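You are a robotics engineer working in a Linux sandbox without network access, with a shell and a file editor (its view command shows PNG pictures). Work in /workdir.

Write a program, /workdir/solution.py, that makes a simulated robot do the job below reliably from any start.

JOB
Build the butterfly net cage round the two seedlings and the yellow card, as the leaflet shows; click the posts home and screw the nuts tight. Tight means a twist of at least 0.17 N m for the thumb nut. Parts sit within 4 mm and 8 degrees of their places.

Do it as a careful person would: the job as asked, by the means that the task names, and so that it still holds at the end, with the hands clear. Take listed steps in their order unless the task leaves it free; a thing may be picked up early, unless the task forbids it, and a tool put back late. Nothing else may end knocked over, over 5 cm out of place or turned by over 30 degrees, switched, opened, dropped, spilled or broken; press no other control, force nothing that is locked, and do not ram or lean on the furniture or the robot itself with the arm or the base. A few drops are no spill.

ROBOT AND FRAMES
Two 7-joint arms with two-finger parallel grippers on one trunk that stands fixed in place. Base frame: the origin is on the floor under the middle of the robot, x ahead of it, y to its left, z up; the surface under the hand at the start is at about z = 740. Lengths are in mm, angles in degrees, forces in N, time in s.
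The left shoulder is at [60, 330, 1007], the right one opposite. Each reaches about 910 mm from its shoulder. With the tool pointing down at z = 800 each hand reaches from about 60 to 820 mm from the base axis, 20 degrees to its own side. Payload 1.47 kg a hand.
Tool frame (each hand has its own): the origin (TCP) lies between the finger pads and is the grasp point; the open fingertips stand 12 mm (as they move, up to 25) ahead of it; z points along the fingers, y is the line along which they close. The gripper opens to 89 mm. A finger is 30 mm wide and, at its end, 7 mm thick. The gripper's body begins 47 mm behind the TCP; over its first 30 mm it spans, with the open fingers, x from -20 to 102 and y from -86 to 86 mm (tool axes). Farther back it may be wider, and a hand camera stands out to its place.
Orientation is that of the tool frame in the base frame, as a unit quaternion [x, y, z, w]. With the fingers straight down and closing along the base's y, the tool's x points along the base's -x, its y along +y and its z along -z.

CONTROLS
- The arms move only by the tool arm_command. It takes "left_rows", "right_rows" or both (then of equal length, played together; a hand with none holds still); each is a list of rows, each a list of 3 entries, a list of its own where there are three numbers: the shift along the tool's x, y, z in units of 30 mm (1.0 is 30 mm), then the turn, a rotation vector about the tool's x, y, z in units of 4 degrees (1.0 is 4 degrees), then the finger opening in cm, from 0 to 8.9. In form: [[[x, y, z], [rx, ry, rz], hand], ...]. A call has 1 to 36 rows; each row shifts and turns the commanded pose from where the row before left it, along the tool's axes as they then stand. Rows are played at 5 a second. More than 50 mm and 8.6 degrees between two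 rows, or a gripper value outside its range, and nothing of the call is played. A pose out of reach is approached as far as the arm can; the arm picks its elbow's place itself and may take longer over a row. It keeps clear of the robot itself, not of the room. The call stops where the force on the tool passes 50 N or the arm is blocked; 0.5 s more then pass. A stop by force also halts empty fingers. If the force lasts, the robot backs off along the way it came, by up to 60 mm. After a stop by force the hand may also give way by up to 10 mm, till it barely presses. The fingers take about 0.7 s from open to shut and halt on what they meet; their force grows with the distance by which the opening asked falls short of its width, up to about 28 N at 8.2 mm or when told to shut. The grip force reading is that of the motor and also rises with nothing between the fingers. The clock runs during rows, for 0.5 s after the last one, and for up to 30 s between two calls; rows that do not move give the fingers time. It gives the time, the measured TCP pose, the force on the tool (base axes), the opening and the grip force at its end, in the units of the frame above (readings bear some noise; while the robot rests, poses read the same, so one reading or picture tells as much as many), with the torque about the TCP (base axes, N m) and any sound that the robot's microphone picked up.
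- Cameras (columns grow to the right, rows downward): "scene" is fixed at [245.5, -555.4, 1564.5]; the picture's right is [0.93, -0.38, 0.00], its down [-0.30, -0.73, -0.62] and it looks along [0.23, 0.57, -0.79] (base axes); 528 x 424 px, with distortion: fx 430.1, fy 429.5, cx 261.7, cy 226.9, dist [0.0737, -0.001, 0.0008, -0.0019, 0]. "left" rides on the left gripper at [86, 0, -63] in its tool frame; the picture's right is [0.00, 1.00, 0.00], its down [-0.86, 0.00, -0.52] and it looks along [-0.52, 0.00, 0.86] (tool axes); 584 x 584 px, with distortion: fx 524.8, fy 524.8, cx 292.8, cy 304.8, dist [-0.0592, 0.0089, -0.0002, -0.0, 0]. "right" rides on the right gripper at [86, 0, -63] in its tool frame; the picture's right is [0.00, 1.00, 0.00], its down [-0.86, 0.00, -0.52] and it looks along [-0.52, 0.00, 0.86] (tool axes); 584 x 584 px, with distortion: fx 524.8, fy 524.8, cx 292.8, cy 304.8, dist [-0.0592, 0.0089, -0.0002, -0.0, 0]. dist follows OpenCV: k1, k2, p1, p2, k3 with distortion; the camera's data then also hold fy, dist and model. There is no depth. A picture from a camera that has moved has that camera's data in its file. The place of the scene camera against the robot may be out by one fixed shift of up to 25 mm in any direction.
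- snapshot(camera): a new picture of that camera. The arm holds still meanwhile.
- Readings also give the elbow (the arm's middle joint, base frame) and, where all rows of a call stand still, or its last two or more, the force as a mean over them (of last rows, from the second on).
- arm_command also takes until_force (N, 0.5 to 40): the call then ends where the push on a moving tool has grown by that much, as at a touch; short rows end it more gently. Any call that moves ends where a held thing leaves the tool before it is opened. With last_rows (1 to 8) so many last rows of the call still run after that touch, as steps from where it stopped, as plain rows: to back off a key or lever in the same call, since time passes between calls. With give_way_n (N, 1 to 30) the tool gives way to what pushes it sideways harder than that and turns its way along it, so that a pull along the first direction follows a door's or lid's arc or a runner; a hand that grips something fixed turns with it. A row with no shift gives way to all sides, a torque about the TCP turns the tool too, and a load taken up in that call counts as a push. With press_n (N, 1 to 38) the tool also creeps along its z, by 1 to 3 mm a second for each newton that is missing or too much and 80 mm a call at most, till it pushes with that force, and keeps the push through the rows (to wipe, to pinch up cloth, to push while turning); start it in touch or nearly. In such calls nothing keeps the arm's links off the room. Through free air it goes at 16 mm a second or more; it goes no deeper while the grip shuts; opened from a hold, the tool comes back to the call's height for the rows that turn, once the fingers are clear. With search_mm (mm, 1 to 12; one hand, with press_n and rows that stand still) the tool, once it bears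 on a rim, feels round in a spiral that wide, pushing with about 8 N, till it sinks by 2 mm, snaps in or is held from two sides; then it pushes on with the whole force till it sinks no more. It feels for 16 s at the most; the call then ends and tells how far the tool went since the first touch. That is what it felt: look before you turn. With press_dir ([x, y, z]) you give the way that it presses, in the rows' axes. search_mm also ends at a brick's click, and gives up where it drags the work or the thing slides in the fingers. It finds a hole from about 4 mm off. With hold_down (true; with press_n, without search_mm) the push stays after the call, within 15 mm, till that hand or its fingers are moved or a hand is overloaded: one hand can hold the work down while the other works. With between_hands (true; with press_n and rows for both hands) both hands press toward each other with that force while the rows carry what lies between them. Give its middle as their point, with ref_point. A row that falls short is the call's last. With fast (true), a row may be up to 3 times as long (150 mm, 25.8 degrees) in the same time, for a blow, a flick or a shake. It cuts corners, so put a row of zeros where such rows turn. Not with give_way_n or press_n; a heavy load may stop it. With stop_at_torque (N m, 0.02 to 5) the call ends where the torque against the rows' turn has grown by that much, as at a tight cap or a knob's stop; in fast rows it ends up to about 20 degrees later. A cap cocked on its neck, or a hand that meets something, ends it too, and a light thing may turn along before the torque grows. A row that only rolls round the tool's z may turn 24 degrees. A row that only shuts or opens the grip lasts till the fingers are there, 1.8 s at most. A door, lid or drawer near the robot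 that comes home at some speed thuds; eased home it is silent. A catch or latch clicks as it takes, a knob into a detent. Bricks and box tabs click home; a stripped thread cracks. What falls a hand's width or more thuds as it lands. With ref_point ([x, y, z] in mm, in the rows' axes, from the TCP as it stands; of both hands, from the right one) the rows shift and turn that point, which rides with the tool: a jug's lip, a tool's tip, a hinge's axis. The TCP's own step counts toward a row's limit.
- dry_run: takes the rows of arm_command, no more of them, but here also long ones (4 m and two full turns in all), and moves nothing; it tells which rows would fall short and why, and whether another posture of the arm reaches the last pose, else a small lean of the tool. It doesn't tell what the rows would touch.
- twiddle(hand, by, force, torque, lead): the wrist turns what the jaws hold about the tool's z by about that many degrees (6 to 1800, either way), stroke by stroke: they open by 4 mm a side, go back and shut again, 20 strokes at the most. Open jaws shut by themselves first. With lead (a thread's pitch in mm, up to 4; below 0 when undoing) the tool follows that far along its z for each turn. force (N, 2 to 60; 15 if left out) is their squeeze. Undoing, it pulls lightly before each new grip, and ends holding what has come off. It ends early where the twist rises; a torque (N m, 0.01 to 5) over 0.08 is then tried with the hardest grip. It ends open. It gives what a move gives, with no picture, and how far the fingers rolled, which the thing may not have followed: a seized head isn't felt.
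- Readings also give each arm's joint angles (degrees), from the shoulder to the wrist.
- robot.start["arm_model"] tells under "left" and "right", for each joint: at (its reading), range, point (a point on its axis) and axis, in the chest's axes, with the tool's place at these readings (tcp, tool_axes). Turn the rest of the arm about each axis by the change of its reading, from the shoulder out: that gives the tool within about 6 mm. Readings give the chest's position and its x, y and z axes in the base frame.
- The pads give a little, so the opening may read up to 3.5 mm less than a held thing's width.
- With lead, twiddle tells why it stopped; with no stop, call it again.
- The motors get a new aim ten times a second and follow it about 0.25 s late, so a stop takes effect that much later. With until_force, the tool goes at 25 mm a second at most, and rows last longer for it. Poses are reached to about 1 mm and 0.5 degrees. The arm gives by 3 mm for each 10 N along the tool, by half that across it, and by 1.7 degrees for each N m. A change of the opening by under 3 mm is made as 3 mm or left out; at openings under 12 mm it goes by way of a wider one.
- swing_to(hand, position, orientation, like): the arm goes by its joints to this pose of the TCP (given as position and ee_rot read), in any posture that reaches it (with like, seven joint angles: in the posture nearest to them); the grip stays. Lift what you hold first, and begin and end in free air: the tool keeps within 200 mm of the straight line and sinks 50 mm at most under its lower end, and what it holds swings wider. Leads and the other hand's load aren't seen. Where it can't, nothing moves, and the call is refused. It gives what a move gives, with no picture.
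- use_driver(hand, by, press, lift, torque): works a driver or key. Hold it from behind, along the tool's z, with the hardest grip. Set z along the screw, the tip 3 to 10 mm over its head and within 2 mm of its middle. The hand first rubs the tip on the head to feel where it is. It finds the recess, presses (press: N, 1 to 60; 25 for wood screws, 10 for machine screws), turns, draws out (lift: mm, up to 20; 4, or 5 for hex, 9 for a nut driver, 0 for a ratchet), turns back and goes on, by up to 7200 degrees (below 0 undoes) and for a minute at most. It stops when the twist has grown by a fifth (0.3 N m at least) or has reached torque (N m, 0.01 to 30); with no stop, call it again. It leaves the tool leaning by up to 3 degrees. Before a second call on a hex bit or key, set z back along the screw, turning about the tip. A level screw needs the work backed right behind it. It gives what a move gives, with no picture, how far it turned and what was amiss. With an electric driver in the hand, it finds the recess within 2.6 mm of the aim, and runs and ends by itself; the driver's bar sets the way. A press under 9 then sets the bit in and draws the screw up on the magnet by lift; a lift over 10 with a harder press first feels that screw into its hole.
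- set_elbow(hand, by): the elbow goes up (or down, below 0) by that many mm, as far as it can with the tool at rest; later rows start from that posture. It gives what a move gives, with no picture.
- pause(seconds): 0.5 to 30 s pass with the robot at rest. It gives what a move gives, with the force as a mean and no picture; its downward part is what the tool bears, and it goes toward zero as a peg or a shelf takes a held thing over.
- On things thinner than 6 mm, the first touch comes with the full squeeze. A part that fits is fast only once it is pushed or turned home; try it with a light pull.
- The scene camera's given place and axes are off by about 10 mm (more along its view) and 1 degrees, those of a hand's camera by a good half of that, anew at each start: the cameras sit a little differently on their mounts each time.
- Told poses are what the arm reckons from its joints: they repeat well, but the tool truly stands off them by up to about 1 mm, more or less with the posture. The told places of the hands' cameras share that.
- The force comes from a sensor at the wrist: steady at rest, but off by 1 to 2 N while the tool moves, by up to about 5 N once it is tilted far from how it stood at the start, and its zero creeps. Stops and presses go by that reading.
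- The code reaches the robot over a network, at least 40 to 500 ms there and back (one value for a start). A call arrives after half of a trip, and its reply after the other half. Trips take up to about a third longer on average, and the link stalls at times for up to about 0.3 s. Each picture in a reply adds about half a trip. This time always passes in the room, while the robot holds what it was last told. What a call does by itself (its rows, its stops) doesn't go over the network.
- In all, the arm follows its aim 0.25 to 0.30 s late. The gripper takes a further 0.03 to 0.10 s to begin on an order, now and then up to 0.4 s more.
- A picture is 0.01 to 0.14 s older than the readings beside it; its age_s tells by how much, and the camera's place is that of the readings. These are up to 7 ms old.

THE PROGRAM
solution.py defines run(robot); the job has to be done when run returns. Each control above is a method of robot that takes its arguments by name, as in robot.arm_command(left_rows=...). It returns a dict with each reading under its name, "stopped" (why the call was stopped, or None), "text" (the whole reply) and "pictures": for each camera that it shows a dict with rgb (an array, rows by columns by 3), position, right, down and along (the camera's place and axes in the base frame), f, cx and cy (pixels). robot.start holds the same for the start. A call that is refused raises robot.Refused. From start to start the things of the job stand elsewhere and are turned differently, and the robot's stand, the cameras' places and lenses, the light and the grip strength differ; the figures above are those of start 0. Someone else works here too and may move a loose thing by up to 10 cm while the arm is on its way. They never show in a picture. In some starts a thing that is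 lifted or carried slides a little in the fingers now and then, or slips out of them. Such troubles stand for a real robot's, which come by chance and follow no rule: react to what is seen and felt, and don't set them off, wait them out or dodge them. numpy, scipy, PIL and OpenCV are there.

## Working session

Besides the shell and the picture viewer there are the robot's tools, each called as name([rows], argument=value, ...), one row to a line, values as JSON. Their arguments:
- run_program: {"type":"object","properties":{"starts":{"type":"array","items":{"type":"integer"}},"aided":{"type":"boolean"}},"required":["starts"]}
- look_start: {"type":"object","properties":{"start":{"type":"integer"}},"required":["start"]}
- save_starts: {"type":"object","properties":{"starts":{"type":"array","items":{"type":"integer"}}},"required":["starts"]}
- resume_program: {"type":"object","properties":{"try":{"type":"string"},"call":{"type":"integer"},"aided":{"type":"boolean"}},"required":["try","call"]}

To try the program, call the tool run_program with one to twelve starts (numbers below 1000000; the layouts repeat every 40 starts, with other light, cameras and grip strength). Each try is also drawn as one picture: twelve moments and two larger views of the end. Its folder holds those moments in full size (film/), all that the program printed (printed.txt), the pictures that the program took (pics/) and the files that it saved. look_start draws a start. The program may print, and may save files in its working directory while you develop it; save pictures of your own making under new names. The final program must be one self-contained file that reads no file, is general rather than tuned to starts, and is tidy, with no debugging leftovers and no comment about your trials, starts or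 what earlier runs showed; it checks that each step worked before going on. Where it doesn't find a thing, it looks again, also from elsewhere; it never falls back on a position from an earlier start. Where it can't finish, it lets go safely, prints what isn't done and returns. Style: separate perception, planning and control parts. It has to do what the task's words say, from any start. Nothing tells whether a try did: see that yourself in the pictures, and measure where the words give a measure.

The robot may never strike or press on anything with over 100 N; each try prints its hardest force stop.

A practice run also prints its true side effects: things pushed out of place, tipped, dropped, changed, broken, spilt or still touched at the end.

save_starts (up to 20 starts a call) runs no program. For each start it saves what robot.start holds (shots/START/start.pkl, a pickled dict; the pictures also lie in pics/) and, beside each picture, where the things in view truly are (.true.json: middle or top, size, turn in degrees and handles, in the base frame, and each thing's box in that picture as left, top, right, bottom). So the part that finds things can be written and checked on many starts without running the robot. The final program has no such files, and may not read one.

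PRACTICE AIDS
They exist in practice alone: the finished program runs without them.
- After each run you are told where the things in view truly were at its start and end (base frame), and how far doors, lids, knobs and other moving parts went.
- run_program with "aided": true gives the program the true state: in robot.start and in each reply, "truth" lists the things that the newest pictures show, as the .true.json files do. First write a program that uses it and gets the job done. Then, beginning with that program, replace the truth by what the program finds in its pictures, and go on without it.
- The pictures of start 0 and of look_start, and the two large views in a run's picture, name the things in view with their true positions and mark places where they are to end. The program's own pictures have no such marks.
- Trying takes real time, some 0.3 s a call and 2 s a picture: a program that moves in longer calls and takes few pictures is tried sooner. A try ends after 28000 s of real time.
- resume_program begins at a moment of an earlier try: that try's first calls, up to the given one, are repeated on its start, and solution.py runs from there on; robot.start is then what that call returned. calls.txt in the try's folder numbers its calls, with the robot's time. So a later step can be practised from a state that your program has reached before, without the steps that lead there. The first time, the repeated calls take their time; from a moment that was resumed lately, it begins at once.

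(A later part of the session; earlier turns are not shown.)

```bash
cd /workdir && cat src/d_mfind.py src/d_nheld.py
```

```text
def top_view(views, mark, z):
    """A colour mark on the level z, seen from above: its mean over the views that show a place."""
    columns, rows = np.meshgrid(*map(np.arange, MAP_SIZE))
    points = level(np.column_stack([columns.ravel(), rows.ravel()]) * CELL + MAP_CORNER, z)
    total, count = blank_map(), blank_map()
    for view in views:
        pixels, unhidden = view.project(points).reshape(*total.shape, 2), view.unhidden()
        total += sample(view.marked(mark) * unhidden, pixels)
        count += sample(unhidden, pixels)
    return total / np.maximum(count, 0.5)


def spots(chart, look, count, least):
    """Level poses at which a look's outline fits the marks on a map best."""
    reach = int(np.linalg.norm(look.outline, axis=1).max() / CELL) + 6
    best, yaws = blank_map(-1), blank_map()
    for yaw in np.arange(0, max(look.period, 1), np.clip(150 / reach, 3, 12)):
        def filled(ring):
            points = apply(turn(z=yaw), level(ring, 0))[:, :2] / CELL + reach
            return cv2.fillConvexPoly(np.zeros((2 * reach + 1,) * 2, np.float32), np.int32(points * 16), 1, shift=4)

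        inside = filled(look.outline) - (0 if look.hole is None else filled(look.hole))
        around = cv2.dilate(inside, disc(8)) - cv2.dilate(inside, disc(2))
        score = cv2.filter2D(chart, -1, inside / inside.sum() - around / around.sum())
        yaws[score > best] = yaw
        best = np.maximum(best, score)
    for _ in range(count):
        _, score, _, (column, row) = cv2.minMaxLoc(best)
        if score < least:
            return
        spot = shift(*(MAP_CORNER + CELL * np.array([column, row]))) @ turn(z=yaws[row, column])
        paint(best, apply(spot, level(look.outline * 1.6 + 5 * np.sign(look.outline), 0)), -1)
        yield spot, score


def views_of(point, views, count=3):
    """The nearest views that show a point."""
    def shows(view):
        pixel = view.project(point)
        return view.shows(pixel, 15) and sample(view.unhidden(), pixel) > 0.5

    return sorted(filter(shows, views), key=lambda view: np.linalg.norm(place_of(view.camera) - point))[:count]


def fit_part(part, views, scene, guess, reaches=(5, 3, 2)):
    """Fit a loose part near a guess. An upright one keeps its height and stays upright."""
    free = tilt_of(guess) > 1 and len(views) > 1
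    spread = [4, 4, 4 * free, 10 * free, 10 * free, 6 * bool(part.kind.period or free)]
    middle = apply(guess, [0, 0, part.kind.middle])
    fit = fit_shapes([(part.kind.shape, guess)], views, shift(*middle), spread, scene.things(part), reaches)
    return fit.move @ guess, fit


def settled(kind, pose, scene):
    """A tilted part, raised out of the ground and, if round, turned about its axis so that its y axis is level."""
    if tilt_of(pose) < 1:
        return pose
    ground = min(map(scene.ground, apply(pose, kind.shape.box.corners)))
    raised = shift(z=max(0, ground - apply(pose, kind.shape.skin)[:, 2].min())) @ pose
    return raised if kind.period else raised @ turn(z=heading(-pose[2, :2]))


def best_pose(part, views, scene, guesses, within=10):
    """The best fit of a part near any of some poses. An upright one wins where they are close."""
    results = []
    for upright in (True, False):
        poses = [pose for pose in guesses if (tilt_of(pose) < 1) == upright]
        offsets = grid(within, within, 0 if upright or len(views) < 2 else 4)
        for guess in likeliest(part.kind.shape, views, poses, offsets, 2 if upright else 5):
            pose, fit = fit_part(part, views, scene, guess)
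            if part.kind in PANELS:         # the seams of its frame are easily taken for its ends
                lengthwise = grid(14, 0, 0, 0.5) @ pose[:3, :3].T
                pose, fit = fit_part(part, views, scene, *likeliest(part.kind.shape, views, [pose], lengthwise, 1))
            results.append((fit.share + 0.04 * upright, settled(part.kind, pose, scene), fit))
        if results and max(result[0] for result in results) > 0.95:
            break
    return max(results, key=lambda result: result[0])[1:]


def find_parts(kind, views, scene, count, strayed=False):
    """Up to so many parts of a kind that are not in the scene yet. A strayed one may be anywhere."""
    levels = list(scene.free_levels(220 if strayed else 75))
    found = []
    for (height, free), look in itertools.product(levels if strayed and kind not in (*PANELS, ROOF) else levels[:1], kind.looks):
        chart = top_view(views, look.mark, height + look.height) * free
        for spot, score in spots(chart, look, 2 * count + 3, 0.2):
            spot[2, 3] = scene.ground(place_of(spot))
            part = Part(kind, spot @ look.poses[0])
            near = views_of(part.middle, views)
            if near:
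                part.pose, fit = best_pose(part, near, scene, [spot @ pose for pose in look.poses])
                if DEBUG: print("   ", kind.name, part.middle, round(tilt_of(part.pose)), len(near), round(fit.matched), round(fit.share, 2), round(score,2))  # dev
                if fit.share > 0.6 and fit.matched > 20 and not scene.is_taken(part):
                    found.append((fit.share + 0.4 * score, part))
    parts = []
    for _, part in sorted(found, key=lambda entry: -entry[0]):
        if all(np.linalg.norm(part.middle - other.middle) > 15 for other in parts):
            parts.append(part)
    return parts[:count]


def find_base(view, table_height):
    """The base's rough pose, or None. Its colour tells the camera's colour cast."""
    look = BASE.looks[0]
    chart = top_view([view], look.mark, table_height + BOARD_HEIGHT + look.height)
    patch = level(np.array([(x, y) for x in range(-100, 101, 10) for y in (-40, -30, 30, 40)]), 0)
    for spot, _ in spots(chart, look, 4, 0.05):
        guess = shift(z=table_height + BOARD_HEIGHT) @ spot @ look.poses[0]
        view.eye.white = np.maximum(np.median(sample(view.rgb, view.project(apply(guess, patch))), 0), 1) / BASE_COLOUR
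        fit = fit_shapes([(BASE.shape, guess)], [view], guess, [10, 10, 20, 0, 0, 4], reaches=(12, 8, 5, 3, 2))
        if fit.share > 0.6 and fit.matched > 200:
            return fit.move @ guess
    return None


def find_board(views, base):
    """The corners of the top of the board that the base stands on."""
    z = base[2, 3] - BASE_HEIGHT
    chart = cv2.morphologyEx(np.uint8(top_view(views, "board", z) > 0.45), cv2.MORPH_OPEN, disc(6))
    paint(chart, apply(base, level(oblong(250, 180), 0)), 1)
    labels = cv2.connectedComponents(chart)[1]
    column, row = np.int32(cells(place_of(base)))
    points = np.argwhere(labels == labels[row, column])[:, ::-1]
    return level(cv2.boxPoints(cv2.minAreaRect(np.float32(points))) * CELL + MAP_CORNER, z)


def mount_by_fingers(view):
    """The nudge of a camera on its hand that puts the half-open fingers where a view shows them."""
    outline, told = finger_outline(view.opening), view.eye.told_mount
    trace, tries = Trace(view, outline, inverse(told)), []
    for z in range(-27, 28, 3):
        offsets = grid(22, 22, 0, 0.5) + z * UP
        contrast = trace.contrast(view.pixels(apply(inverse(told), trace.points)[:, None, :] - offsets), 3)
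        tries.append(adjust([(view, outline, [])], lambda values: [inverse(told @ nudge(values))],
                            [10, 10, 20, 0, 0, 1], [*offsets[contrast.argmax()], 0, 0, 0], (8, 6, 4, 3)))
    return max(tries, key=lambda result: np.sum(np.abs(result[2]) < 1))[0]


def calibrate(views, table_height):
    """Find a camera's true place on its hand from views of the base; the first shows half-open fingers.

    Returns the base's pose, or None if the fingers' and the base's edges agree on no place.
    """
    def seen_at(values):
        mount, moved = eye.told_mount @ nudge(values[:6]), base @ nudge(values[6:12])
        cameras = [view.tool @ nudge(error) @ mount for view, error in zip(views, values[12:].reshape(-1, 6))]
        return [inverse(mount)] + [inverse(camera) @ moved for camera in cameras]

    eye, rough = views[0].eye, mount_by_fingers(views[0])
    eye.mount = eye.told_mount @ nudge(rough)
    pairs = [(views[0], finger_outline(views[0].opening), [])]
    pairs += [(view, BASE.shape, [(hand_shape(round(view.opening)), inverse(eye.mount))]) for view in views]
    spread = [10, 10, 20, 1, 1, 1, 10, 10, 10, 0.05, 0.05, 3] + [0.7, 0.7, 0.7, 0.05, 0.05, 0.05] * len(views)
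    for base in (find_base(view, table_height) for view in views):
        if base is not None:
            start = np.concatenate([rough, np.zeros(len(spread) - 6)])
            values, traces, misses = adjust(pairs, seen_at, spread, start, (20, 14, 9, 6, 4, 3, 2))
            fingers, *others = np.split(np.abs(misses) < 1, np.cumsum([len(trace.points) for trace in traces])[:-1])
            LAST.update(shares=(np.mean(fingers), min(map(np.mean, others))))  # dev
            if np.mean(fingers) > 0.8 and min(map(np.mean, others)) > 0.55:
                eye.mount = eye.told_mount @ nudge(values[:6])
                return base @ nudge(values[6:12])
    eye.mount = eye.told_mount
    return None


def fit_held(kind, view, held, slack):
    """A part's pose in the tool's frame, and the fit. It may have swung, or slid down by up to slack."""
    shape, pads = kind.held_shape or kind.shape, view.tool @ shift(z=tip_depth(view.opening) - 10)
    pads = shift(*place_of(pads)) @ turn(z=heading(pads[:3, 1]) - 90)

    def fitted(pose, slide=3):
        spread = [0.7, 0.3, slide, 0.3, 1.5, 2 if kind is ROOF else 0.3]
        fit = fit_shapes([(shape, pose)], [view], pads, spread, reaches=(10, 6, 4, 2))
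        moved = fit.move @ pose @ inverse(view.tool @ held)
        doubt = min(0.012 * tilt_of(moved) ** 2, 0.25) + 0.012 * abs(turn_of(moved)[2]) + 0.006 * distance(moved @ pads, pads)
        return fit.score - doubt, inverse(view.tool) @ fit.move @ pose, fit

    results = [fitted(view.tool @ held, 1)]
    if results[0][2].score < 0.8:
        results += [fitted(shift(z=-slide) @ view.tool @ held) for slide in np.arange(3, slack + 2, 4)]
        swung = [pads @ turn(y=y, z=z) @ inverse(pads) @ view.tool @ held
                 for y in range(-18, 19, 3) for z in (range(-9, 10, 3) if kind is ROOF else [0])]
        slides = (grid(3, 0, slack / 2 + 2, 1.0) - slack / 2 * UP) @ pads[:3, :3].T
        results += [fitted(pose) for pose in likeliest(shape, [view], swung, slides, 4)]
    return max(results, key=lambda result: result[0] + 0.04 * (result is results[0]))[1:]


def fit_cage(view, scene, base, others=()):
    """Fit the base and its posts, or else the roof, near a guess; returns the base's pose and the fit."""
    cage = replace(scene, base=base).cage()
    firm = ([member for member in cage if member[0] is ROOF.shape]
            or [member for member in cage if member[0] in (BASE.shape, POST.shape)])
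    around = [member for member in cage if all(member is not other for other in firm)]
    reach = np.clip(2000 / (view.camera[2, 3] - firm[-1][1][2, 3]), 8, 18)
    fit = fit_shapes(firm, [view], base, [3, 3, 0.7, 0, 0, 1.5], [*around, *scene.around_cage(), *others],
                     np.geomspace(reach, 2, 5))
    return fit.move @ base, fit


def search_cage(view, scene, within, others=()):
    """The best fit of the cage within some mm of where it was."""
    kind, seat = next((entry for entry in scene.built if entry[0] is ROOF), (BASE, shift()))
    turned = [scene.base @ turn(z=by) @ seat for by in np.arange(-within / 4, within / 4 + 0.1, 1.5)]
    guesses = likeliest(kind.shape, [view], turned, grid(within, within, 0, 1.0 if within < 20 else 2.5), 3)
    results = [fit_cage(view, scene, guess @ inverse(seat), others) for guess in guesses]
    return max(results, key=lambda result: result[1].score)


def fit_seated(kind, seat, view, scene):
    """Fit a part that should sit at a seat; returns how far it is off, as a pose, and the fit."""
    pose = scene.base @ seat
    around = replace(scene, built=[entry for entry in scene.built if entry[1] is not seat]).things()
    spread = [1, 1, 2, 1, 1, 2 * bool(kind.period)]
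    plays = {NUT: [shift(z=4)], CARD: [turned_about(9 * UP, (by, 0, 0), shift()) for by in (-6, -3, 3, 6)]}
    fits = [(fit_shapes([(kind.shape, guess)], [view], guess, spread, around), guess)
            for guess in (pose @ play for play in [shift(), *plays.get(kind, [])])]
    fit, guess = max(fits, key=lambda entry: entry[0].score)
    return inverse(pose) @ fit.move @ guess, fit
```

```bash
cd /workdir && cat src/e_plan.py
```

```text
# ======================================================================================
# Planning
# ======================================================================================

SHOULDERS = {"left": np.array([60.0, 330.0, 1007.3]), "right": np.array([60.0, -330.0, 1007.3])}
FULL_STRETCH = 643.0            # from shoulder to wrist, with a little to spare
FOLDED = 215.0                  # the least room between a wrist and a shoulder
WRIST_TURN = 112.0              # either way from the middle of its range
CLEARANCES = {9: 0.0, 5: 0.5, 2: 2.0, 0: 4.0}       # room beside the hand, and the cost of having no more
WRIST_BULK = np.vstack([level(circle(230), z) for z in (-210, -260, -310)])       # where the wrist may stand out to
NEAR, FAR = 8, 24               # room kept on the way, close to its ends and elsewhere


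def wrist_of(tool):
    return place_of(tool) - 247 * tool[:3, 2]


def wrist_room(tool):
    return min(np.linalg.norm(wrist_of(tool) - shoulder) for shoulder in SHOULDERS.values())


def stretch(side, tool):
    """How far the arm has to stretch for a pose of its tool."""
    span = wrist_of(tool) - SHOULDERS[side]
    along = span @ tool[:3, 2]
    return np.hypot(along, np.sqrt(max(span @ span - along ** 2, 0)) - 76)


def easy_yaw(side, point):
    """The tool's yaw at which the wrist is in the middle of its range."""
    return heading(point - SHOULDERS[side]) + 180


def winding(side, tool):
    return wrapped(yaw_and_swing(tool)[0] - easy_yaw(side, place_of(tool)))


def in_reach(side, tool):
    return stretch(side, tool) <= FULL_STRETCH and wrist_room(tool) >= FOLDED and abs(winding(side, tool)) <= WRIST_TURN


class Heights:
    """How high things stand at each place. What is above them can go straight up and down."""

    def __init__(self, chart):
        self.charts = {margin: cv2.dilate(chart, disc(margin)) for margin in (*CLEARANCES, NEAR, FAR)}

    @classmethod
    def of(cls, scene, without=None):
        chart = blank_map(scene.board_height - BOARD_HEIGHT)
        solids = [apply(pose, solid.corners) for shape, pose in scene.things(without) for solid in shape.solids]
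        for corners in sorted([scene.board, *solids], key=lambda points: points[:, 2].max()):
            paint(chart, corners, corners[:, 2].max())
        unseen = int(cells(scene.board.max(0) + 35)[0])
        chart[:, unseen:] = scene.board_height + 250
        return cls(chart)

    def lack(self, points, margin):
        """How far points have to rise to be above everything within a margin of them."""
        columns, rows = np.clip(np.rint(cells(points)).astype(int), 0, np.array(MAP_SIZE) - 1).T
        return float(np.max(self.charts[margin][rows, columns] - points[:, 2]))


def blend(side, start, goal, count):
    """Poses along a straight line, with the wrist turning the way that its range allows."""
    ends = [[*place_of(pose), easy_yaw(side, place_of(pose)) + winding(side, pose), *yaw_and_swing(pose)[1]]
            for pose in (start, goal)]
    return [shift(*row[:3]) @ turn(*row[4:]) @ attitude(row[3]) for row in np.linspace(*ends, count + 1)]


def route(side, start, goal, outline, heights, slack=0.0):
    """A way over everything for points on the tool: straight up, then across to above the goal.

    Across, it runs higher by the slack, and bends to where the arm can reach.
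    """
    swivel = abs(winding(side, goal) - winding(side, start)) + np.linalg.norm(turn_of(inverse(start) @ goal))
    poses = blend(side, start, goal, int(max(distance(start, goal) / 25, swivel / 8)) + 1)
    for _ in range(3):
        needs = []
        for pose in poses:
            points = apply(pose, outline)
            away = min(np.abs(points - apply(end, outline))[:, :2].max() for end in (start, goal))
            lack = heights.lack(points, NEAR) + 10 if away < 40 else heights.lack(points, FAR) + 22
            needs.append(pose[2, 3] + lack + slack)
        needs[0], needs[-1] = max(needs[0], start[2, 3]), max(needs[-1], goal[2, 3])
        levels = np.minimum(np.maximum.accumulate(needs), np.maximum.accumulate(needs[::-1])[::-1])
        for pose, z in zip(poses, levels):
            pose[2, 3] = z
            inward = unit(SHOULDERS[side][:2] - pose[:2, 3])
            pose[:2, 3] += inward * max(0, stretch(side, pose) - FULL_STRETCH) * 1.1
            pose[0, 3] += max(0, FOLDED - 15 - wrist_room(pose))
    return [shift(z=max(0.0, heights.lack(apply(start, outline), NEAR) + 10)) @ start, *poses]


def viewpoints(side, eye, target, away, heights, like=None):
    """Tool poses whose camera looks at a target from so far away; the nearest to like come first."""
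    yaw = easy_yaw(side, target)
    like = attitude(yaw, -31) if like is None else like - shift(*place_of(like)) + np.eye(4)
    attitudes = [like] + [attitude(yaw + by, lean) for by in range(-90, 91, 15) for lean in (0, -15, -31, -45, -60)]
    for pose in sorted(attitudes, key=lambda pose: np.linalg.norm(turn_of(inverse(like) @ pose))):
        tool = shift(*(target - apply(pose @ eye.mount, [0, 0, away]))) @ pose
        sight = apply(tool @ eye.mount, np.linspace([0, 0, 0], [0, 0, away - 75], 40))
        if (in_reach(side, tool) and heights.lack(apply(tool, hand_shape(89).skin), NEAR) < -10
                and heights.lack(sight, 2) < 0):
            yield tool


@dataclass(frozen=True)
class Handling:
    width: float                # of the part between the pads
    squeeze: float              # the opening that is asked to hold it
    wide: float                 # the opening on the way in and out
    height: float               # of the gripped point on the part
    pads: tuple                 # which point of the pads comes there: x, and how far behind the tips
    leans: tuple                # of the tool, about the line along which it closes
    step: float                 # between the directions from which the part can be gripped
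    entry: float                # how far over its seat it starts to go in
    push: float                 # the force that sets it down
    inside: float               # how far over its seat it is surely in
    offsets: tuple = (0,)       # of the gripped point along the part, towards the camera
    drop: float = 0.0           # how far over its seat it may be let go
    aside: float = 0.0          # how far beside its seat it is held to be looked at
    floor: float = -np.inf      # the lowest height on the part that the fingers may come to

    @property
    def depth(self):
        """How deep the part goes between the fingers, and so how far it could slide down in them."""
        return self.pads[0][1]

    @property
    def openings(self):
        """The usual opening and a narrow one for tight places, with their costs."""
        return {self.wide: 0.0, max(self.width + 8, 12): 1.2}


SMALL_LEANS = (0, -8, -15, -22, -30, 8, 15, 22, 30)
ALL_LEANS = (*SMALL_LEANS, -38, -45, -52, -60, 38, 45, 52, 60)
ANY_LEANS = (*ALL_LEANS, *range(-135, -74, 15), *range(75, 136, 15))
PANEL_PADS = ((0, 36), (0, 28), (0, 20))
ON_EDGE = shift(z=12.2) @ turn(y=90) @ shift(z=-9.5)     # a nut's pose over the ground
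HANDLING = {
    CARD: Handling(3, 0, 18, CARD_HEIGHT, ((0, 42), (0, 30), (0, 18), (20, 18), (-20, 18)), SMALL_LEANS, 180,
                   SINK, 4, 8, aside=14),
    SEEDLING: Handling(50, 46, 70, POT_HEIGHT - 2, ((0, 18), (0, 11)), ALL_LEANS, 15, SINK, 4, 6),
    POST: Handling(22, 0, 42, PEG + POST_BODY, ((0, 52),), (0, -8, -15, -22, 8, 15), 90, PEG, 6, 6, aside=14),
    SHORT_PANEL: Handling(4, 0, 18, PANEL_HEIGHT, PANEL_PADS, ALL_LEANS, 180, POST_BODY, 6, 10, (0, -15, 15), 25),
    LONG_PANEL: Handling(4, 0, 18, PANEL_HEIGHT, PANEL_PADS, ALL_LEANS, 180, POST_BODY, 6, 10,
                         (18, 40, -20, -40, -58), 25),
    ROOF: Handling(25, 0, 45, KNOB_TOP, ((0, 18), (0, 15), (0, 13)), (0, -8, -15, -22, 8, 15), 15, STUD, 5, 6,
                   floor=ROOF_PLATE + 2.5),
    NUT: Handling(25, 0, 40, 9.5, ((0, 6.5), (7, 5), (-7, 5), (0, 4), (10.5, 4), (-10.5, 4)), ANY_LEANS, 18,
                  STUD - ROOF_PLATE, 5, 6, aside=14),
}
RIGHTING = {                    # how parts are taken that have fallen over, where that differs
    POST: replace(HANDLING[POST], height=75, pads=((7, 7), (-7, 7), (7, 5), (-7, 5)), leans=(-45, 45, -38, 38, -52, 52)),
    NUT: replace(HANDLING[NUT], pads=(*HANDLING[NUT].pads, (0, 2), (0, 0.5))),
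}


def is_upright(part):
    return tilt_of(part.pose) < 8


def handling(part):
    return HANDLING[part.kind] if is_upright(part) else RIGHTING.get(part.kind, HANDLING[part.kind])


@lru_cache(maxsize=None)
def grasp_styles(how):
    """Ways to hold a part: a cost and the tool's pose in the part's frame, camera towards +x."""
    styles = []
    for lean, (x, depth), (number, offset) in itertools.product(how.leans, how.pads, enumerate(how.offsets)):
        pad = shift(x, 0, tip_depth(how.width) - depth)
        style = shift(offset, 0, how.height) @ attitude(180, lean) @ inverse(pad)
        if apply(style, hand_shape(how.width).skin)[:, 2].min() >= how.floor:
            cost = abs(lean) * (0.04 if lean > 0 else 0.03) + 0.12 * (how.depth - depth) + 0.3 * number
            styles.append((cost + 0.3 * max(0, abs(x) - 7) + 1.5 * max(0, 4 - depth), style))
    return styles


@dataclass(order=True)
class Station:
    """What it takes to work at a pose."""
    cost: float
    lack: float                 # how far above the pose the hand has to stay
    opening: float


def station(side, tool, heights, how, load, drop=0.0):
    """The easiest way to work at a pose, or None."""
    if not in_reach(side, tool) or tool[2, 2] > -0.45:
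        return None
    options = []
    for opening, cost in how.openings.items():
        if not options or min(options).cost > cost:
            hand = apply(tool, hand_shape(opening).skin)
            lacks = {margin: max(0.0, heights.lack(hand, margin) + 1.5) for margin in CLEARANCES}
            options += [Station(cost + CLEARANCES[margin] + 0.06 * lack, lack, opening)
                        for margin, lack in lacks.items() if lack <= drop]
    if not options:
        return None
    rise = max(heights.lack(hand, NEAR), heights.lack(apply(tool, load), NEAR)) + 10
    best, reach = min(options), stretch(side, shift(z=rise) @ tool)
    best.cost += 0.04 * max(0, reach - 615) + 0.01 * max(0, FOLDED + 70 - wrist_room(tool))
    best.cost += 0.6 * (winding(side, tool) / WRIST_TURN) ** 2 + 2.5 * (heights.lack(apply(tool, WRIST_BULK), NEAR) > 0)
    return best if reach <= FULL_STRETCH else None


def is_close(first, second):
    return distance(first, second) < 45 and np.linalg.norm(turn_of(inverse(first) @ second)) < 10


@dataclass
class Move:
    """A way to take a part to a target."""
    cost: float
    side: str
    part: Part
    rock: np.ndarray            # a round part's turn, or the small tilt that the grip gives a part in its holder
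    grasp: np.ndarray           # the tool's pose in the part's frame
    target: np.ndarray          # the part's pose on the base
    drop: float
    opening: float              # of the fingers on the way in and out

    @property
    def how(self):
        return handling(self.part)

    @property
    def pick(self):
        return self.part.pose @ self.rock @ self.grasp

    def starts_like(self, other):
        return self.side == other.side and self.part is other.part and is_close(self.pick, other.pick)

    def is_like(self, other):
        return self.starts_like(other) and is_close(self.target @ self.grasp, other.target @ other.grasp)


def picks(side, part, style, heights):
    """The station, rock and grasp of each direction from which a part can be taken in a style."""
    how = handling(part)
    rocks = (0, 3, -3) if part.kind is LONG_PANEL else (0,)
    load = apply(inverse(style), part.kind.shape.skin)
    lies_level = abs(wrapped(tilt_of(part.pose), 180)) < 8
    for yaw, by in itertools.product(np.arange(0, 360, how.step if lies_level else 180), rocks):
        rock, grasp = (turn(x=by), turn(z=yaw) @ style) if part.kind.period else (turn(z=yaw), style)
        start = station(side, part.pose @ rock @ grasp, heights, how, load)
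        if start:
            start.cost += 0.4 * abs(by)
            yield start, rock, grasp


def moves(scene, parts, target, drop):
    """All ways to take one of some parts to a target on the base, the best first."""
    found = []
    for part in parts:
        kind, how = part.kind, handling(part)
        heights, stations = Heights.of(scene, part), {}
        targets = [turned_about(place_of(target), (0, 0, yaw), target) for yaw in np.arange(0, 360, kind.period or how.step)]
        for side, (number, (cost, style)) in itertools.product(SHOULDERS, enumerate(grasp_styles(how))):
            for (start, rock, grasp), turned in itertools.product(picks(side, part, style, heights), targets):
                key = side, number, round(heading((turned @ grasp)[:3, 1])) % 360
                if key not in stations:
                    load = apply(inverse(grasp), kind.shape.skin)
                    stations[key] = station(side, scene.base @ turned @ grasp, heights, how, load, drop)
                if end := stations[key]:
                    outward = unit(place_of(target)[:2]) @ (turned @ grasp)[:2, 0]
                    total = cost + start.cost + end.cost - 0.3 * outward
                    found.append(Move(total, side, part, rock, grasp, turned, end.lack, min(start.opening, end.opening)))
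    return sorted(found, key=lambda move: move.cost)


def finished(scene):
    """The scene as it will be once the roof is on."""
    built = [(kind, seat) for kind, seats in LEAFLET if kind is not NUT for seat in seats]
    return replace(scene, built=built, loose=[part for part in scene.loose if part.kind is NUT])


def can_be_picked(scene, part):
    heights = Heights.of(scene, part)
    return any(start.cost < 1.5 for side in SHOULDERS for _, style in grasp_styles(handling(part))
               for start, _, _ in picks(side, part, style, heights))


def free_spots(scene, part):
    """Upright poses on the board with room all round, those that both arms reach best first."""
    taken = blank_map()
    for shape, pose in scene.things(part):
        paint(taken, apply(pose, shape.box.corners), 1)
    room = cv2.distanceTransform(np.uint8(taken == 0), cv2.DIST_L2, 3) * CELL
    spots = []
    for x, y, _ in grid(460, 460, 0, 20) + scene.board.mean(0):
        spot = shift(x, y, scene.board_height)
        if inside(scene.board, (x, y)) > 32 and sample(room, cells((x, y))) > 45:
            reach = max(stretch(side, spot @ shift(z=30) @ TOOL_DOWN) for side in SHOULDERS)
            spots.append((max(reach, 560) - 2 * min(sample(room, cells((x, y))), 75), spot))
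    return [spot for _, spot in sorted(spots, key=lambda entry: entry[0])]


def interim_moves(scene, part, is_good):
    """Ways to stand a part on a free spot for which is_good holds, the best first.

    Where that cannot be done with a nut in one go, it is first stood on its edge.
    """
    spots = []
    for spot in free_spots(scene, part):
        if len(spots) < 12 and all(distance(spot, other) > 45 for other in spots):
            spots.append(spot)
    for posture in (shift(), ON_EDGE, ON_EDGE @ turn(z=180)) if part.kind is NUT else (shift(),):
        lists = (moves(scene, [part], inverse(scene.base) @ spot @ posture, 11 if part.kind is NUT else 1)
                 for spot in spots if is_good(Part(part.kind, spot)))
        yield from sorted(itertools.chain(*itertools.islice(filter(None, lists), 3)), key=lambda move: move.cost)


def stroke_plans(scene, seat):
    """Ways to turn a nut: the arm, the grasp at the start of a stroke and its angle; best first."""
    how, found = HANDLING[NUT], []
    heights = Heights.of(replace(scene, built=[entry for entry in scene.built if distance(entry[1], seat) > 15]))
    for side, (cost, style) in itertools.product(SHOULDERS, grasp_styles(how)):
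        grasps = [turn(z=yaw) @ style for yaw in np.arange(0, -360, -how.step)]
        stations = [station(side, scene.base @ seat @ grasp, heights, how, np.zeros((1, 3))) for grasp in grasps]
        for first, count in itertools.product(range(len(grasps)), (2, 4, 6, 8)):
            run = (stations * 2)[first:first + count + 1]
            if all(entry and entry.opening == how.wide for entry in run):
                found.append((cost + max(run).cost + 6 / count, side, grasps[first], count * how.step))
    return [entry[1:] for entry in sorted(found, key=lambda entry: entry[0])]
```

```bash
cd /workdir && cat src/f_control.py src/dev_tail.py x_data.py x_cfg.py
```

```text
# ======================================================================================
# Control
# ======================================================================================

MOST_ROWS, ROW_SHIFT, ROW_TURN, ROW_ROLL = 36, 45.0, 8.0, 22.0
OPEN = 89.0
POSTURE = [0, 0, 0, 100, 0, 100, 0]         # joint angles with the elbow up, and shoulder and wrist unwound
WINDS_UP = "joint 1 at its end"


class Mishap(Exception):
    """A step did not go as planned."""


class Link:
    """The robot and its newest readings."""

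    def __init__(self, robot):
        self.robot, self.readings = robot, dict(robot.start)
        self.snaps = 0                      # how often a part was heard to click home

    def call(self, control, **arguments):
        try:
            reply = getattr(self.robot, control)(**arguments)
        except self.robot.Refused as refusal:
            raise Mishap(f"the robot refused {control}: {refusal}") from refusal
        self.readings.update(reply)
        self.snaps += "snap" in str(reply.get("heard"))
        trace_call(control, arguments, reply)  # dev
        return reply


def line(start, goal, step=ROW_SHIFT):
    """Poses on the straight line to a goal, a row apart."""
    rotation = turn_of(inverse(start) @ goal)
    count = int(max(distance(start, goal) / step, np.linalg.norm(rotation) / ROW_TURN)) + 1
    return [shift(*((place_of(goal) - place_of(start)) * k / count)) @ start @ turn(*(rotation * k / count))
            for k in range(1, count + 1)]


class Arm:
    def __init__(self, link, side):
        self.link, self.side = link, side
        self.order = OPEN                   # the opening that is asked of the fingers
        self.load = np.zeros((0, 3))        # points on what it holds, in the tool's frame
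        self.slack = 0.0                    # how far that could slide down in the fingers
        self.eye = Eye(link.readings["pictures"][side], self.pose)

    def reading(self, name):
        return np.array(self.link.readings[f"{self.side}_{name}"], float)

    @property
    def pose(self):
        pose = shift(*self.reading("position"))
        pose[:3, :3] = Rotation.from_quat(self.reading("ee_rot")).as_matrix()
        return pose

    @property
    def opening(self):
        return float(self.reading("grip_width"))

    def look(self):
        picture = self.link.call("snapshot", camera=self.side)["pictures"][self.side]
        return View(picture, self.eye, place_of(self.pose), self.opening)

    def rows(self, steps):
        return [[(place_of(step) / 30).tolist(), (turn_of(step) / 4).tolist(), self.order / 10] for step in steps]

    def steps_to(self, poses):
        return [inverse(before) @ after for before, after in zip([self.pose, *poses], poses)]

    def play(self, steps, rest=0, **options):
        """Play steps in the tool's frame and some rows of rest; returns why they were stopped, or None."""
        rows = self.rows([*steps, *[shift()] * rest])
        for first in range(0, len(rows), MOST_ROWS):
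            reply = self.link.call("arm_command", **{f"{self.side}_rows": rows[first:first + MOST_ROWS]}, **options)
            if reply["stopped"]:
                return reply["stopped"]
        return None

    def follow(self, poses, rest=1):
        """Go through free air along poses."""
        dense = [pose for before, after in zip([self.pose, *poses], poses) for pose in line(before, after)]
        stopped = self.play(self.steps_to(dense), rest)
        if not stopped and 10 < distance(self.pose, poses[-1]) < 30:
            stopped = self.play(self.steps_to(line(self.pose, poses[-1])), 1)
        if stopped or distance(self.pose, poses[-1]) > 10:
            note("short", self.side, self.reading("joint angles"), self.reading("elbow"), place_of(poses[-1]), distance(self.pose, poses[-1]))  # dev
            raise Mishap(f"the {self.side} arm did not get there: {stopped or 'out of reach'}")

    def dry_run(self, *ways):
        """What the robot says of some lists of poses, followed one after the other."""
        count = MOST_ROWS // len(ways) - 2
        picked = [pose for way in ways for pose in [*way[:-2][::len(way) // count + 1], *way[-2:]]]
        return self.link.call("dry_run", **{f"{self.side}_rows": self.rows(self.steps_to(picked))})["text"]

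    def reaches(self, *ways):
        """Whether the arm can follow some ways, if need be after its shoulder was unwound."""
        verdict = self.dry_run(*ways)
        return "every row is in reach" in verdict or WINDS_UP in verdict

    def settle(self, goal, within=0.45):
        """Work off what the arm misses of a pose close by."""
        for _ in range(5):
            if distance(self.pose, goal) < within and np.linalg.norm(turn_of(inverse(self.pose) @ goal)) < 0.3:
                return
            self.follow([goal])

    def feel_to(self, goal, force, step=4.0):
        """Go straight to a pose, slowly; returns whether something stopped the tool on its way."""
        return bool(self.play(self.steps_to(line(self.pose, goal, step)), rest=1, until_force=force))

    def is_wound_up(self):
        """Whether the shoulder has gone the long way round. With a load, only near its end does that count."""
        swivel, lean = self.reading("joint angles")[:2]
        return lean < 0 and abs(swivel) > (150 if len(self.load) else 75)

    def swing_to(self, goal):
        """Go to a pose by the joints, into the unwound posture."""
        self.link.call("swing_to", hand=self.side, position=place_of(goal).tolist(),
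                       orientation=Rotation.from_matrix(goal[:3, :3]).as_quat().tolist(), like=POSTURE)

    def twist(self, point):
        """The torque on the tool about the vertical through a point, in N m."""
        lever = (place_of(self.pose) - point) / 1000
        return float((self.reading("moment") + np.cross(lever, self.reading("force")))[2])

    def set_fingers(self, opening):
        self.order = opening
        self.play([], rest=2)

    def press(self, force, rows=10, **options):
        """Push straight down with a force, and give way to what pushes from the side."""
        self.play([], rows, press_n=force, press_dir=(-self.pose[2, :3]).tolist(), **options)

    def unload(self):
        self.press(1, give_way_n=1)

    def is_anchored(self):
        """Whether what the hand holds withstands a light pull."""
        self.play([], rest=3)
        before = self.reading("force")[2]
        self.play(self.steps_to([shift(z=1.5) @ self.pose]), rest=3)
        return before - self.reading("force")[2] > 1.5


class Screwing:
    """Strokes of a hand that turn a thumb nut about its upright stud.

    The pads creep under load, so the twist is read right after each step. Three readings count.
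    """

    PITCH, STEP = 1.0, 6.0
    BEARING, TIGHT, LEAST = 0.06, 0.22, 0.185   # twists in N m: the nut bears; the aim; the least that will do

    def __init__(self, arm, axis, start, angle):
        self.arm, self.axis, self.start, self.angle = arm, axis, start, angle
        self.bears, self.twists = False, []

    def steps(self, by, most):
        """Equal steps that turn the tool clockwise about the stud and follow its thread."""
        count = max(1, int(np.ceil(abs(by) / most)))
        moved = shift(z=-self.PITCH * by / count / 360) @ turned_about(self.axis, (0, 0, -by / count), self.start)
        return [inverse(self.start) @ moved] * count

    def turned(self):
        return wrapped(-turn_of(self.arm.pose @ inverse(self.start))[2] - 90) + 90

    def twist(self):
        return sorted([0, 0, 0, *self.twists])[-3]

    def has_ended(self):
        """Whether the nut is tight, or has borne for so long that the fingers or the cage must be slipping."""
        return self.twist() >= self.TIGHT or np.sum(np.maximum.accumulate([0, *self.twists]) > 2 * self.BEARING) > 11

    def advance(self, at_rest):
        """Turn on briskly until the nut bears, and from then on by small steps."""
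        if self.bears:
            self.arm.play(self.steps(self.STEP, self.STEP / 2))
            self.twists.append(self.arm.twist(self.axis) - at_rest)
            if len(self.twists) > 2 and max(self.twists[-5:]) < self.BEARING / 2:
                self.bears, self.twists = False, []
        else:
            self.bears = bool(self.arm.play(self.steps(self.angle - self.turned(), ROW_TURN), stop_at_torque=self.BEARING))

    def stroke(self):
        """Grip, turn, let go and turn back."""
        arm, push = self.arm, inverse(self.start) @ shift(z=-0.7) @ self.start
        arm.settle(self.start, 1.3)
        at_rest = arm.twist(self.axis)
        arm.order = 0
        arm.play([shift(), push])
        if not 19 < arm.opening < 28:
            raise Mishap("there is no nut between the fingers")
        for _ in range(40):
            self.advance(at_rest)
            if self.has_ended() or self.turned() > self.angle - self.STEP:
                break
        note("stroke", self.turned(), arm.reading("force"), arm.opening, np.round(np.array(self.twists) * 100))  # dev
        arm.set_fingers(HANDLING[NUT].wide)
        if not self.has_ended():
            arm.play(self.steps(-self.turned(), ROW_ROLL) + [inverse(push)], rest=1, fast=True)

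    def run(self):
        """Returns whether the nut is tight."""
        for _ in range(int(6.5 * 360 / self.angle) + 1):
            if not self.has_ended():
                self.stroke()
        return self.twist() >= self.LEAST


import pickle, time, traceback
np.set_printoptions(precision=1, suppress=True, linewidth=200)
DEV = dict(bench=None, kept=[], log=open('log.txt', 'w'), calls=0)
def _f(x):
    if isinstance(x, Fit): return '[%.2f %.2f/%d]' % (x.share, x.weakest, x.matched)
    if isinstance(x, (float, np.floating)): return '%.2f' % x
    if isinstance(x, tuple): return ' '.join(_f(v) for v in x)
    return str(x)
def note(*a):
    DEV['log'].write('#%d t%.0f %s\n' % (DEV['calls'], DEV['bench'].link.readings['t'], ' '.join(_f(x) for x in a))); DEV['log'].flush()
def trace_call(control, arguments, reply):
    DEV['calls'] += 1
    if control == 'dry_run':
        if 'every row' not in reply['text']: note('   dry', reply['text'][:150])
        return
    if reply.get('heard') or (reply.get('stopped') and not arguments.get('until_force')): note('   reply', control, reply.get('heard'), reply.get('stopped'))
def _scene(s):
    names = {k.shape: k.name for k in NEEDED}; hold = {k.holder: k.name for k in NEEDED if k.holder}
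    return dict(base=s.base, board=s.board, holders=[(hold[h], p) for h, p in s.holders], loose=[(p.kind.name, p.pose) for p in s.loose], built=[(k.name, p) for k, p in s.built])
def keep(view, tag, scene, kind, held, target):
    b = DEV['bench']; v = {k: x for k, x in view.__dict__.items() if k not in ('_kept', 'eye')}; v['rgb'] = cv2.imencode('.png', v['rgb'])[1]
    DEV['kept'].append(dict(tag=tag, view=v, eye=dict(view.eye.__dict__), scene=_scene(scene), kind=kind.name, held=held, target=target, truth=b.link.readings.get('truth'), call=DEV['calls'],
                            eyes={s: dict(a.eye.__dict__) for s, a in b.arms.items()}))
def start_dev(bench): DEV['bench'] = bench
_run = run
def run(robot):
    try: _run(robot)
    except Exception:
        note(traceback.format_exc()); print(traceback.format_exc()[-700:])
    pickle.dump(DEV['kept'], open('kept.pkl', 'wb'))

import random
_take, _travel, _check = Builder.take, Bench.travel, Builder.check_seat
class Stop(Exception): pass
def plan_drops(robot):
    rng = random.Random(int(sum(robot.start['left_position']) * 10) + SEED)
    DEV['rng'] = rng; DEV['drops'] = {}
    for kinds, n in KINDS_TO_DROP:
        DEV['drops'][kinds] = rng.randrange(n)
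def take(self, move):
    _take(self, move); DEV['builder'] = self
    for kinds in list(DEV['drops']):
        if move.part.kind in kinds:
            DEV['drops'][kinds] -= 1
            if DEV['drops'][kinds] < 0: del DEV['drops'][kinds]; DEV['drop'] = min(1.0, DEV['rng'].uniform(0.15, 1.15))
def travel(self, arm, goal):
    if DEV.get('drop') and len(arm.load):
        f = DEV.pop('drop'); way = self.way_over(arm, goal, self.heights())
        steps = arm.steps_to([p for a, b in zip([arm.pose, *way], way) for p in line(a, b)]) + [shift()] * 3
        n = max(1, int(f * (len(steps) - 2))); rows = arm.rows(steps[:n]); order = arm.order; arm.order = arm.opening + 9
        rows += arm.rows(steps[n:n + 2])
        for i in range(0, len(rows), 36): self.link.call('arm_command', **{f'{arm.side}_rows': rows[i:i + 36]})
        arm.play([], rest=3); arm.set_fingers(order)
        b = DEV['builder']; note('DROPPED', b.move.part.kind.name, f, place_of(arm.pose @ b.held))
        if not COLLECT: raise Mishap('dropped on purpose')
        where = place_of(arm.pose @ b.held); kind = b.move.part.kind; held = arm.pose @ b.held; b.let_go()
        target = np.array([*where[:2], 790.]); first = self.nearest_arms(target)[0]
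        for by, lean in ((-60, 0), (0, -31), (60, 0), (0, -60)):
            v = self.look_at(first, target, 380, attitude(easy_yaw(first.side, target) + by, lean))
            if v: keep(v, 'drop', self.scene, kind, held, None)
        if not DEV['drops']: raise Stop()
        self.scene.built.append((Kind('none', Shape().add_solid(oblong(1, 1), -5, -4), 0, 0, ()), None)) if False else None
        raise Skip()
    _travel(self, arm, goal)
class Skip(Exception): pass
_attempt = Builder.attempt
def attempt(self, step, *a):
    try: _attempt(self, step, *a)
    except Skip: pass
Builder.take, Bench.travel, Builder.attempt = take, travel, attempt
_run2 = _run
def _run(robot):
    plan_drops(robot)
    try: _run2(robot)
    except Stop: pass

SEED, COLLECT = 2, True
KINDS_TO_DROP = [((CARD,), 1), ((POST,), 4)]
Builder.check_seat = lambda *a: None
Builder.lay_out_nuts = lambda *a: True
```

```bash
cd /workdir && sed -n 1,330p src/g_job.py
```

```text
# ======================================================================================
# The job
# ======================================================================================

TABLE_HEIGHT = 740.0
RESTS = {"left": shift(330, 480, 1150) @ attitude(200), "right": shift(330, -430, 1150) @ attitude(160)}
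SWEEP = [(540, 30), (540, 250), (540, -200), (400, 30), (680, 30)]        # where to look for the base
SURVEY = {"right": [(-45, -150), (40, -330), (-120, -330)],               # where to look round it
          "left": [(-45, 130), (40, 330), (-100, 250), (-100, 450)]}
FINDING_ORDER = (ROOF, LONG_PANEL, SHORT_PANEL, CARD, POST, SEEDLING, NUT)
NEEDED = {kind: len(seats) for kind, seats in LEAFLET}
POKES = ((0, 0), (2.5, 0), (-2.5, 0), (0, 1.5), (0, -1.5), (5, 0), (-5, 0), (8, 0), (-8, 0))  # along and across a panel
POKE_FORCE = 2.5
ATTEMPTS = 6
ATTEMPTS = 4  # dev


class Moved(Mishap):
    """A part is not where the plan took it to be."""


class Bench:
    """Both arms and the scene: getting about and looking."""

    def __init__(self, robot):
        self.link = Link(robot)
        self.arms = {side: Arm(self.link, side) for side in ("right", "left")}
        self.scene = None

    def heights(self):
        if self.scene is None or self.scene.board is None:
            return Heights(blank_map(TABLE_HEIGHT + 60))
        return Heights.of(self.scene)

    def way_over(self, arm, goal, heights):
        outline = np.vstack([hand_shape(round(arm.opening)).skin, arm.load])
        return route(arm.side, arm.pose, goal, outline, heights, arm.slack)

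    def travel(self, arm, goal):
        """Take a hand to above a pose, clear of everything."""
        lifted, *way = self.way_over(arm, goal, self.heights())
        if distance(arm.pose, lifted) > 1:
            arm.follow([lifted], rest=0)
        arm.follow(way, rest=0)

    def rest(self, arm):
        if distance(arm.pose, RESTS[arm.side]) > 20:
            self.travel(arm, RESTS[arm.side])
        if abs(arm.reading("joint angles")[2]) > 30:
            arm.swing_to(RESTS[arm.side])
            note("swung", arm.side, arm.reading("joint angles"))  # dev

    def unwind(self, arm, goal):
        """Bring a hand high up before a goal, by way of its resting place, with its shoulder unwound."""
        note("UNWIND", arm.side, arm.reading("joint angles").round(), len(arm.load))  # dev
        self.rest(arm)
        outward = (place_of(goal) - SHOULDERS[arm.side])[:2]
        place = SHOULDERS[arm.side][:2] + unit(outward) * min(np.linalg.norm(outward), 500)
        arm.swing_to(shift(*place, 1100) @ attitude(easy_yaw(arm.side, place_of(goal))))
        note("unwound", arm.reading("joint angles").round())  # dev

    def make_room(self, arm):
        for other in self.arms.values():
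            if other is not arm:
                self.rest(other)

    def go_over(self, arm, goal):
        """Travel with the other hand out of the way, unwinding the shoulder where it would get stuck."""
        self.make_room(arm)
        if WINDS_UP not in arm.dry_run(self.way_over(arm, goal, self.heights()) + [goal]):
            try:
                self.travel(arm, goal)
            except Mishap:
                if not arm.is_wound_up():
                    raise
            if not arm.is_wound_up():
                return
        self.unwind(arm, goal)
        self.travel(arm, goal)

    def go_to(self, arm, goal):
        self.go_over(arm, goal)
        arm.follow([goal])

    def look_at(self, arm, target, away, like=None, opening=OPEN):
        """A view of a point, or None if that hand cannot get one. Empty fingers move out of the picture."""
        heights = self.heights()
        for tool in itertools.islice(viewpoints(arm.side, arm.eye, target, away, heights, like), 6):
            self.make_room(arm)
            if arm.reaches(self.way_over(arm, tool, heights) + [tool]):
                self.go_to(arm, tool)
                if arm.order != opening and not len(arm.load):
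                    arm.set_fingers(opening)
                return arm.look()
        return None

    def nearest_arms(self, point):
        return sorted(self.arms.values(), key=lambda arm: np.linalg.norm(point - SHOULDERS[arm.side]))

    def any_look_at(self, target, away, first=None, like=None):
        for arm in [first] * bool(first) + self.nearest_arms(target):
            view = self.look_at(arm, target, away, like)
            if view:
                return view
        raise Mishap("no hand can look there")

    def learn_eye(self, arm):
        """Find the base with a hand's camera, and by it the camera's true place; returns the views."""
        inward = 1 if arm.side == "right" else -1
        targets = [np.array([x, y - 100 * inward, TABLE_HEIGHT]) for x, y in SWEEP]
        for number, target in enumerate(([place_of(self.scene.base)] if self.scene else []) + targets):
            overview = self.look_at(arm, target, 540)
            base = overview and find_base(overview, TABLE_HEIGHT)
            if base is None:
                continue
            middle, views = place_of(base), []
            for away, by, lean, opening in ((430, 0, -31, OPEN), (280, 0, -31, 45), (280, 35, -15, 0)):
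                yaw = easy_yaw(arm.side, middle) + inward * (by + wrapped(20 * number, 100))
                views.append(self.look_at(arm, middle, away, attitude(yaw, lean), opening))
            base = calibrate([views[1], views[0], views[2]], TABLE_HEIGHT) if all(views) else None
            note("calibrated", arm.side, LAST.get("shares"), base is not None and place_of(base), place_of(inverse(arm.eye.told_mount) @ arm.eye.mount))  # dev
            if base is not None:
                self.scene = Scene(base)
                return [overview, *views]
        raise Mishap(f"the {arm.side} camera does not find the base")

    def survey(self):
        """Find the base, the board and the parts."""
        for arm in self.arms.values():
            arm.swing_to(RESTS[arm.side])
            note("swung", arm.reading("joint angles"))  # dev
        views = []
        for arm in self.arms.values():
            views += self.learn_eye(arm)
            for x, y in SURVEY[arm.side]:
                views.append(self.look_at(arm, place_of(self.scene.base) + [x, y, -BASE_HEIGHT], 480))
        views = [view for view in views if view]
        self.scene.board = find_board(views, self.scene.base)
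        self.add_parts(views)

    def missing(self, kind):
        return (NEEDED[kind] - sum(part.kind is kind for part in self.scene.loose)
                - sum(entry[0] is kind for entry in self.scene.built))

    def add_parts(self, views):
        for kind in FINDING_ORDER:
            for part in find_parts(kind, views, self.scene, self.missing(kind)) if self.missing(kind) else []:
                self.add_part(part)

    def add_part(self, part):
        note("found", part.kind.name, part.middle, round(tilt_of(part.pose)))  # dev
        holder = part.kind.holder
        self.scene.loose.append(part)
        if holder and sum(shape is holder for shape, _ in self.scene.holders) < NEEDED[part.kind]:
            self.scene.holders.append((holder, part.pose))

    def search(self, kind, near, count=None, within=1000):
        """Look for missing parts on and round the board, beginning near a point; returns those found."""
        count, board, found, looked_at = count or self.missing(kind), self.scene.board, [], []
        low, high = board.min(0), board.max(0)
        targets = [np.array([x, y, low[2]]) for x in (low[0] + 20, high[0] - 90)
                   for y in np.linspace(low[1] - 40, high[1] + 40, 6)]
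        targets.sort(key=lambda target: np.linalg.norm(target - near))
        for target in [np.array([*near[:2], self.scene.ground(near)])] + targets:
            if (len(found) < count and np.linalg.norm((target - near)[:2]) < within
                    and all(np.linalg.norm(target - other) > 100 for other in looked_at)):
                looked_at.append(target)
                target, arm = np.array([*target[:2], self.scene.ground(target)]), self.nearest_arms(target)[0]
                views = [self.look_at(arm, target, 400, attitude(easy_yaw(arm.side, target) + by, -15))
                         for by in (-50, 50)]
                for part in find_parts(kind, [view for view in views if view], self.scene, count - len(found), True):
                    self.add_part(part)
                    found.append(part)
        return found

    def examine(self, part, arm, like):
        """Look at a part from close by and correct its pose."""
        away = 260 if part.kind in (*PANELS, ROOF) or not is_upright(part) and part.kind is POST else 180
        top = apply(part.pose, [0, 0, HANDLING[part.kind].height])
        if tilt_of(part.pose) < 1:
            view = self.any_look_at(top, away, arm, like)
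            pose, fit = best_pose(part, [view], self.scene, [part.pose], 4)
            note("examined", part.kind.name, fit, place_of(pose) - place_of(part.pose), turn_of(pose @ inverse(part.pose)))  # dev
            if fit.share > 0.7:
                part.pose = pose
                return
        views = [self.any_look_at(part.middle, away + 30, arm, attitude(easy_yaw(arm.side, top) + by, -5))
                 for by in (-55, 55)]
        spot = shift(*part.middle[:2], self.scene.ground(part.middle)) @ turn(z=heading(part.pose[:3, 0]))
        others = [spot @ turn(z=by) @ pose for look in part.kind.looks for pose in look.poses
                  for by in (range(-12, 13, 3) if look.period else [0])]
        pose, fit = best_pose(part, views, self.scene, [part.pose, *others])
        note("examined twice", part.kind.name, fit, place_of(pose) - place_of(part.pose), tilt_of(pose))  # dev
        if fit.share < 0.6:
            self.scene.loose.remove(part)
            self.search(part.kind, part.middle)
            raise Moved(f"a {part.kind.name} is not where it was")
        part.pose = pose

    def locate_cage(self, view, others=()):
        """Correct the cage's pose from a view; returns whether the view showed it well enough."""
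        results = [fit_cage(view, self.scene, self.scene.base, others)]
        if results[0][1].share < 0.75 or results[0][1].weakest < 0.5:
            results.append(search_cage(view, self.scene, 12, others))
        base, fit = max(results, key=lambda result: result[1].score)
        note("cage", fit, place_of(base) - place_of(self.scene.base), turn_of(base @ inverse(self.scene.base))[2])  # dev
        least = 0.58 if distance(base, self.scene.base) < 4 else 0.72
        if fit.share < least or fit.weakest < least - 0.25 or fit.matched < 25:
            return False
        self.scene.base = base
        return True

    def find_cage(self, arm):
        """Look at the cage from high up, where it shows even if it was moved."""
        view = self.any_look_at(self.scene.cage_top().mean(0) + 30 * UP, 400, arm)
        if not self.locate_cage(view):
            base, fit = search_cage(view, self.scene, 110)
            note("cage far", fit, place_of(base) - place_of(self.scene.base))  # dev
            if fit.share > 0.5:
                self.scene.base = base

    def look_at_cage(self, arm, seat, away=260, like=None):
        """A view of a seat, with the cage's pose corrected by it."""
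        for _ in range(2):
            view = self.any_look_at(place_of(self.scene.base @ seat), away, arm, like)
            if self.locate_cage(view):
                return view
            self.find_cage(arm)
            away, like = away + 80, None
        raise Mishap("the cage is not to be seen")


class Builder:
    """Taking parts to their seats."""

    def __init__(self, bench):
        self.bench, self.scene = bench, bench.scene
        self.move = self.held = None        # the move under way, and its part's pose in the tool's frame
        self.failed = []                    # moves that did not work in this step
        self.unseen = []                    # parts that were put in, but are not to be seen in their seats

    @property
    def arm(self):
        return self.bench.arms[self.move.side]

    def can_do(self, move, heights):
        """Whether the robot says that the arm can fetch a part and bring it to its target."""
        arm, goal = self.bench.arms[move.side], self.scene.base @ move.target @ move.grasp
        self.bench.make_room(arm)
        outline = np.vstack([hand_shape(30).skin, apply(inverse(move.grasp), move.part.kind.shape.skin)])
        there = self.bench.way_over(arm, move.pick, heights)
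        onward = route(move.side, move.pick, goal, outline, heights, move.how.depth)
        return arm.reaches([*there, move.pick], [*onward, shift(z=move.drop) @ goal])

    def choose(self, found):
        """The first of some moves that the arm can do; those like one that failed come last."""
        heights, turned_down, put_off = self.bench.heights(), [], []
        for move in found:
            if any(map(move.starts_like, self.failed)):
                put_off.append(move)
            elif len(turned_down) < 25 and not any(map(move.is_like, turned_down)):
                if self.can_do(move, heights):
                    return move
                turned_down.append(move)
        return next((move for move in put_off[:10] if self.can_do(move, heights)), None)

    def holds(self):
        how = self.move.how
        return max(0.4 * how.width, how.width - 6, how.squeeze + 1) < self.arm.opening < how.width + 4

    def check_hold(self):
        if not self.holds():
            raise Mishap(f"the {self.move.part.kind.name} is not in the fingers")

    def hold(self, held):
        """Note the held part's pose in the tool's frame, or None for an empty hand."""
        self.held, arm, skin = held, self.arm, self.move.part.kind.shape.skin
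        arm.load, arm.slack = (np.zeros((0, 3)), 0) if held is None else (apply(held, skin), self.move.how.depth)

    def reach_down(self, arm, goal, careful):
        """Take open fingers to a pose from above, the last mm of the way by feel."""
        self.bench.go_over(arm, goal)
        above = shift(z=min(arm.pose[2, 3] - goal[2, 3], careful)) @ goal
        arm.follow([above])
        arm.settle(above, 0.8)
        if arm.feel_to(goal, 5, 5.0) and distance(arm.pose, goal) > 2:
            raise Mishap("the hand met something on its way to a part")

    def confirm(self, move):
        """Look at a move's part from close by; returns the move as it is then to be made."""
        part, before = move.part, move.part.pose
        note("take", part.kind.name, move.side, round(move.cost, 1), place_of(move.pick), yaw_and_swing(move.pick))  # dev
        self.bench.examine(part, self.bench.arms[move.side], move.pick)
        if angle_between(before[:3, 2], part.pose[:3, 2]) < 12:
            found = moves(self.scene, [part], move.target, max(move.how.drop, move.drop + 1))
            move = self.choose([other for other in found if other.side == move.side and other.cost < move.cost + 1.5])
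            if move:
                return move
        raise Moved(f"a {part.kind.name} has to be taken in another way")

    def take(self, move):
        self.move = move = self.confirm(move)
        arm, part, how = self.arm, move.part, move.how
        arm.set_fingers(move.opening)
        self.reach_down(arm, move.pick, how.depth + 25)
        arm.settle(move.pick, 0.6)
        arm.set_fingers(how.squeeze)
        note("gripped", arm.opening, arm.reading("force"), place_of(arm.pose) - place_of(move.pick), arm.reading("joint angles").round())  # dev
        self.check_hold()
        self.hold(inverse(move.grasp))
        self.scene.loose.remove(part)

    def goal(self):
        """The tool's pose at which the held part is at its target."""
        return self.scene.base @ self.move.target @ inverse(self.held)

    def height_left(self):
        return self.arm.pose[2, 3] - self.goal()[2, 3]

    def hover(self, entry):
        """Bring the held part over its target and see how it sits in the fingers; returns the view."""
        arm, kind = self.arm, self.move.part.kind
        aside = -unit(self.goal()[:2, 0]) * self.move.how.aside
        self.bench.go_over(arm, shift(*aside, entry + 15) @ self.goal())
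        arm.play([], rest=2)
        self.check_hold()
        view = arm.look()
        held, fit = fit_held(kind, view, self.held, arm.slack)
```

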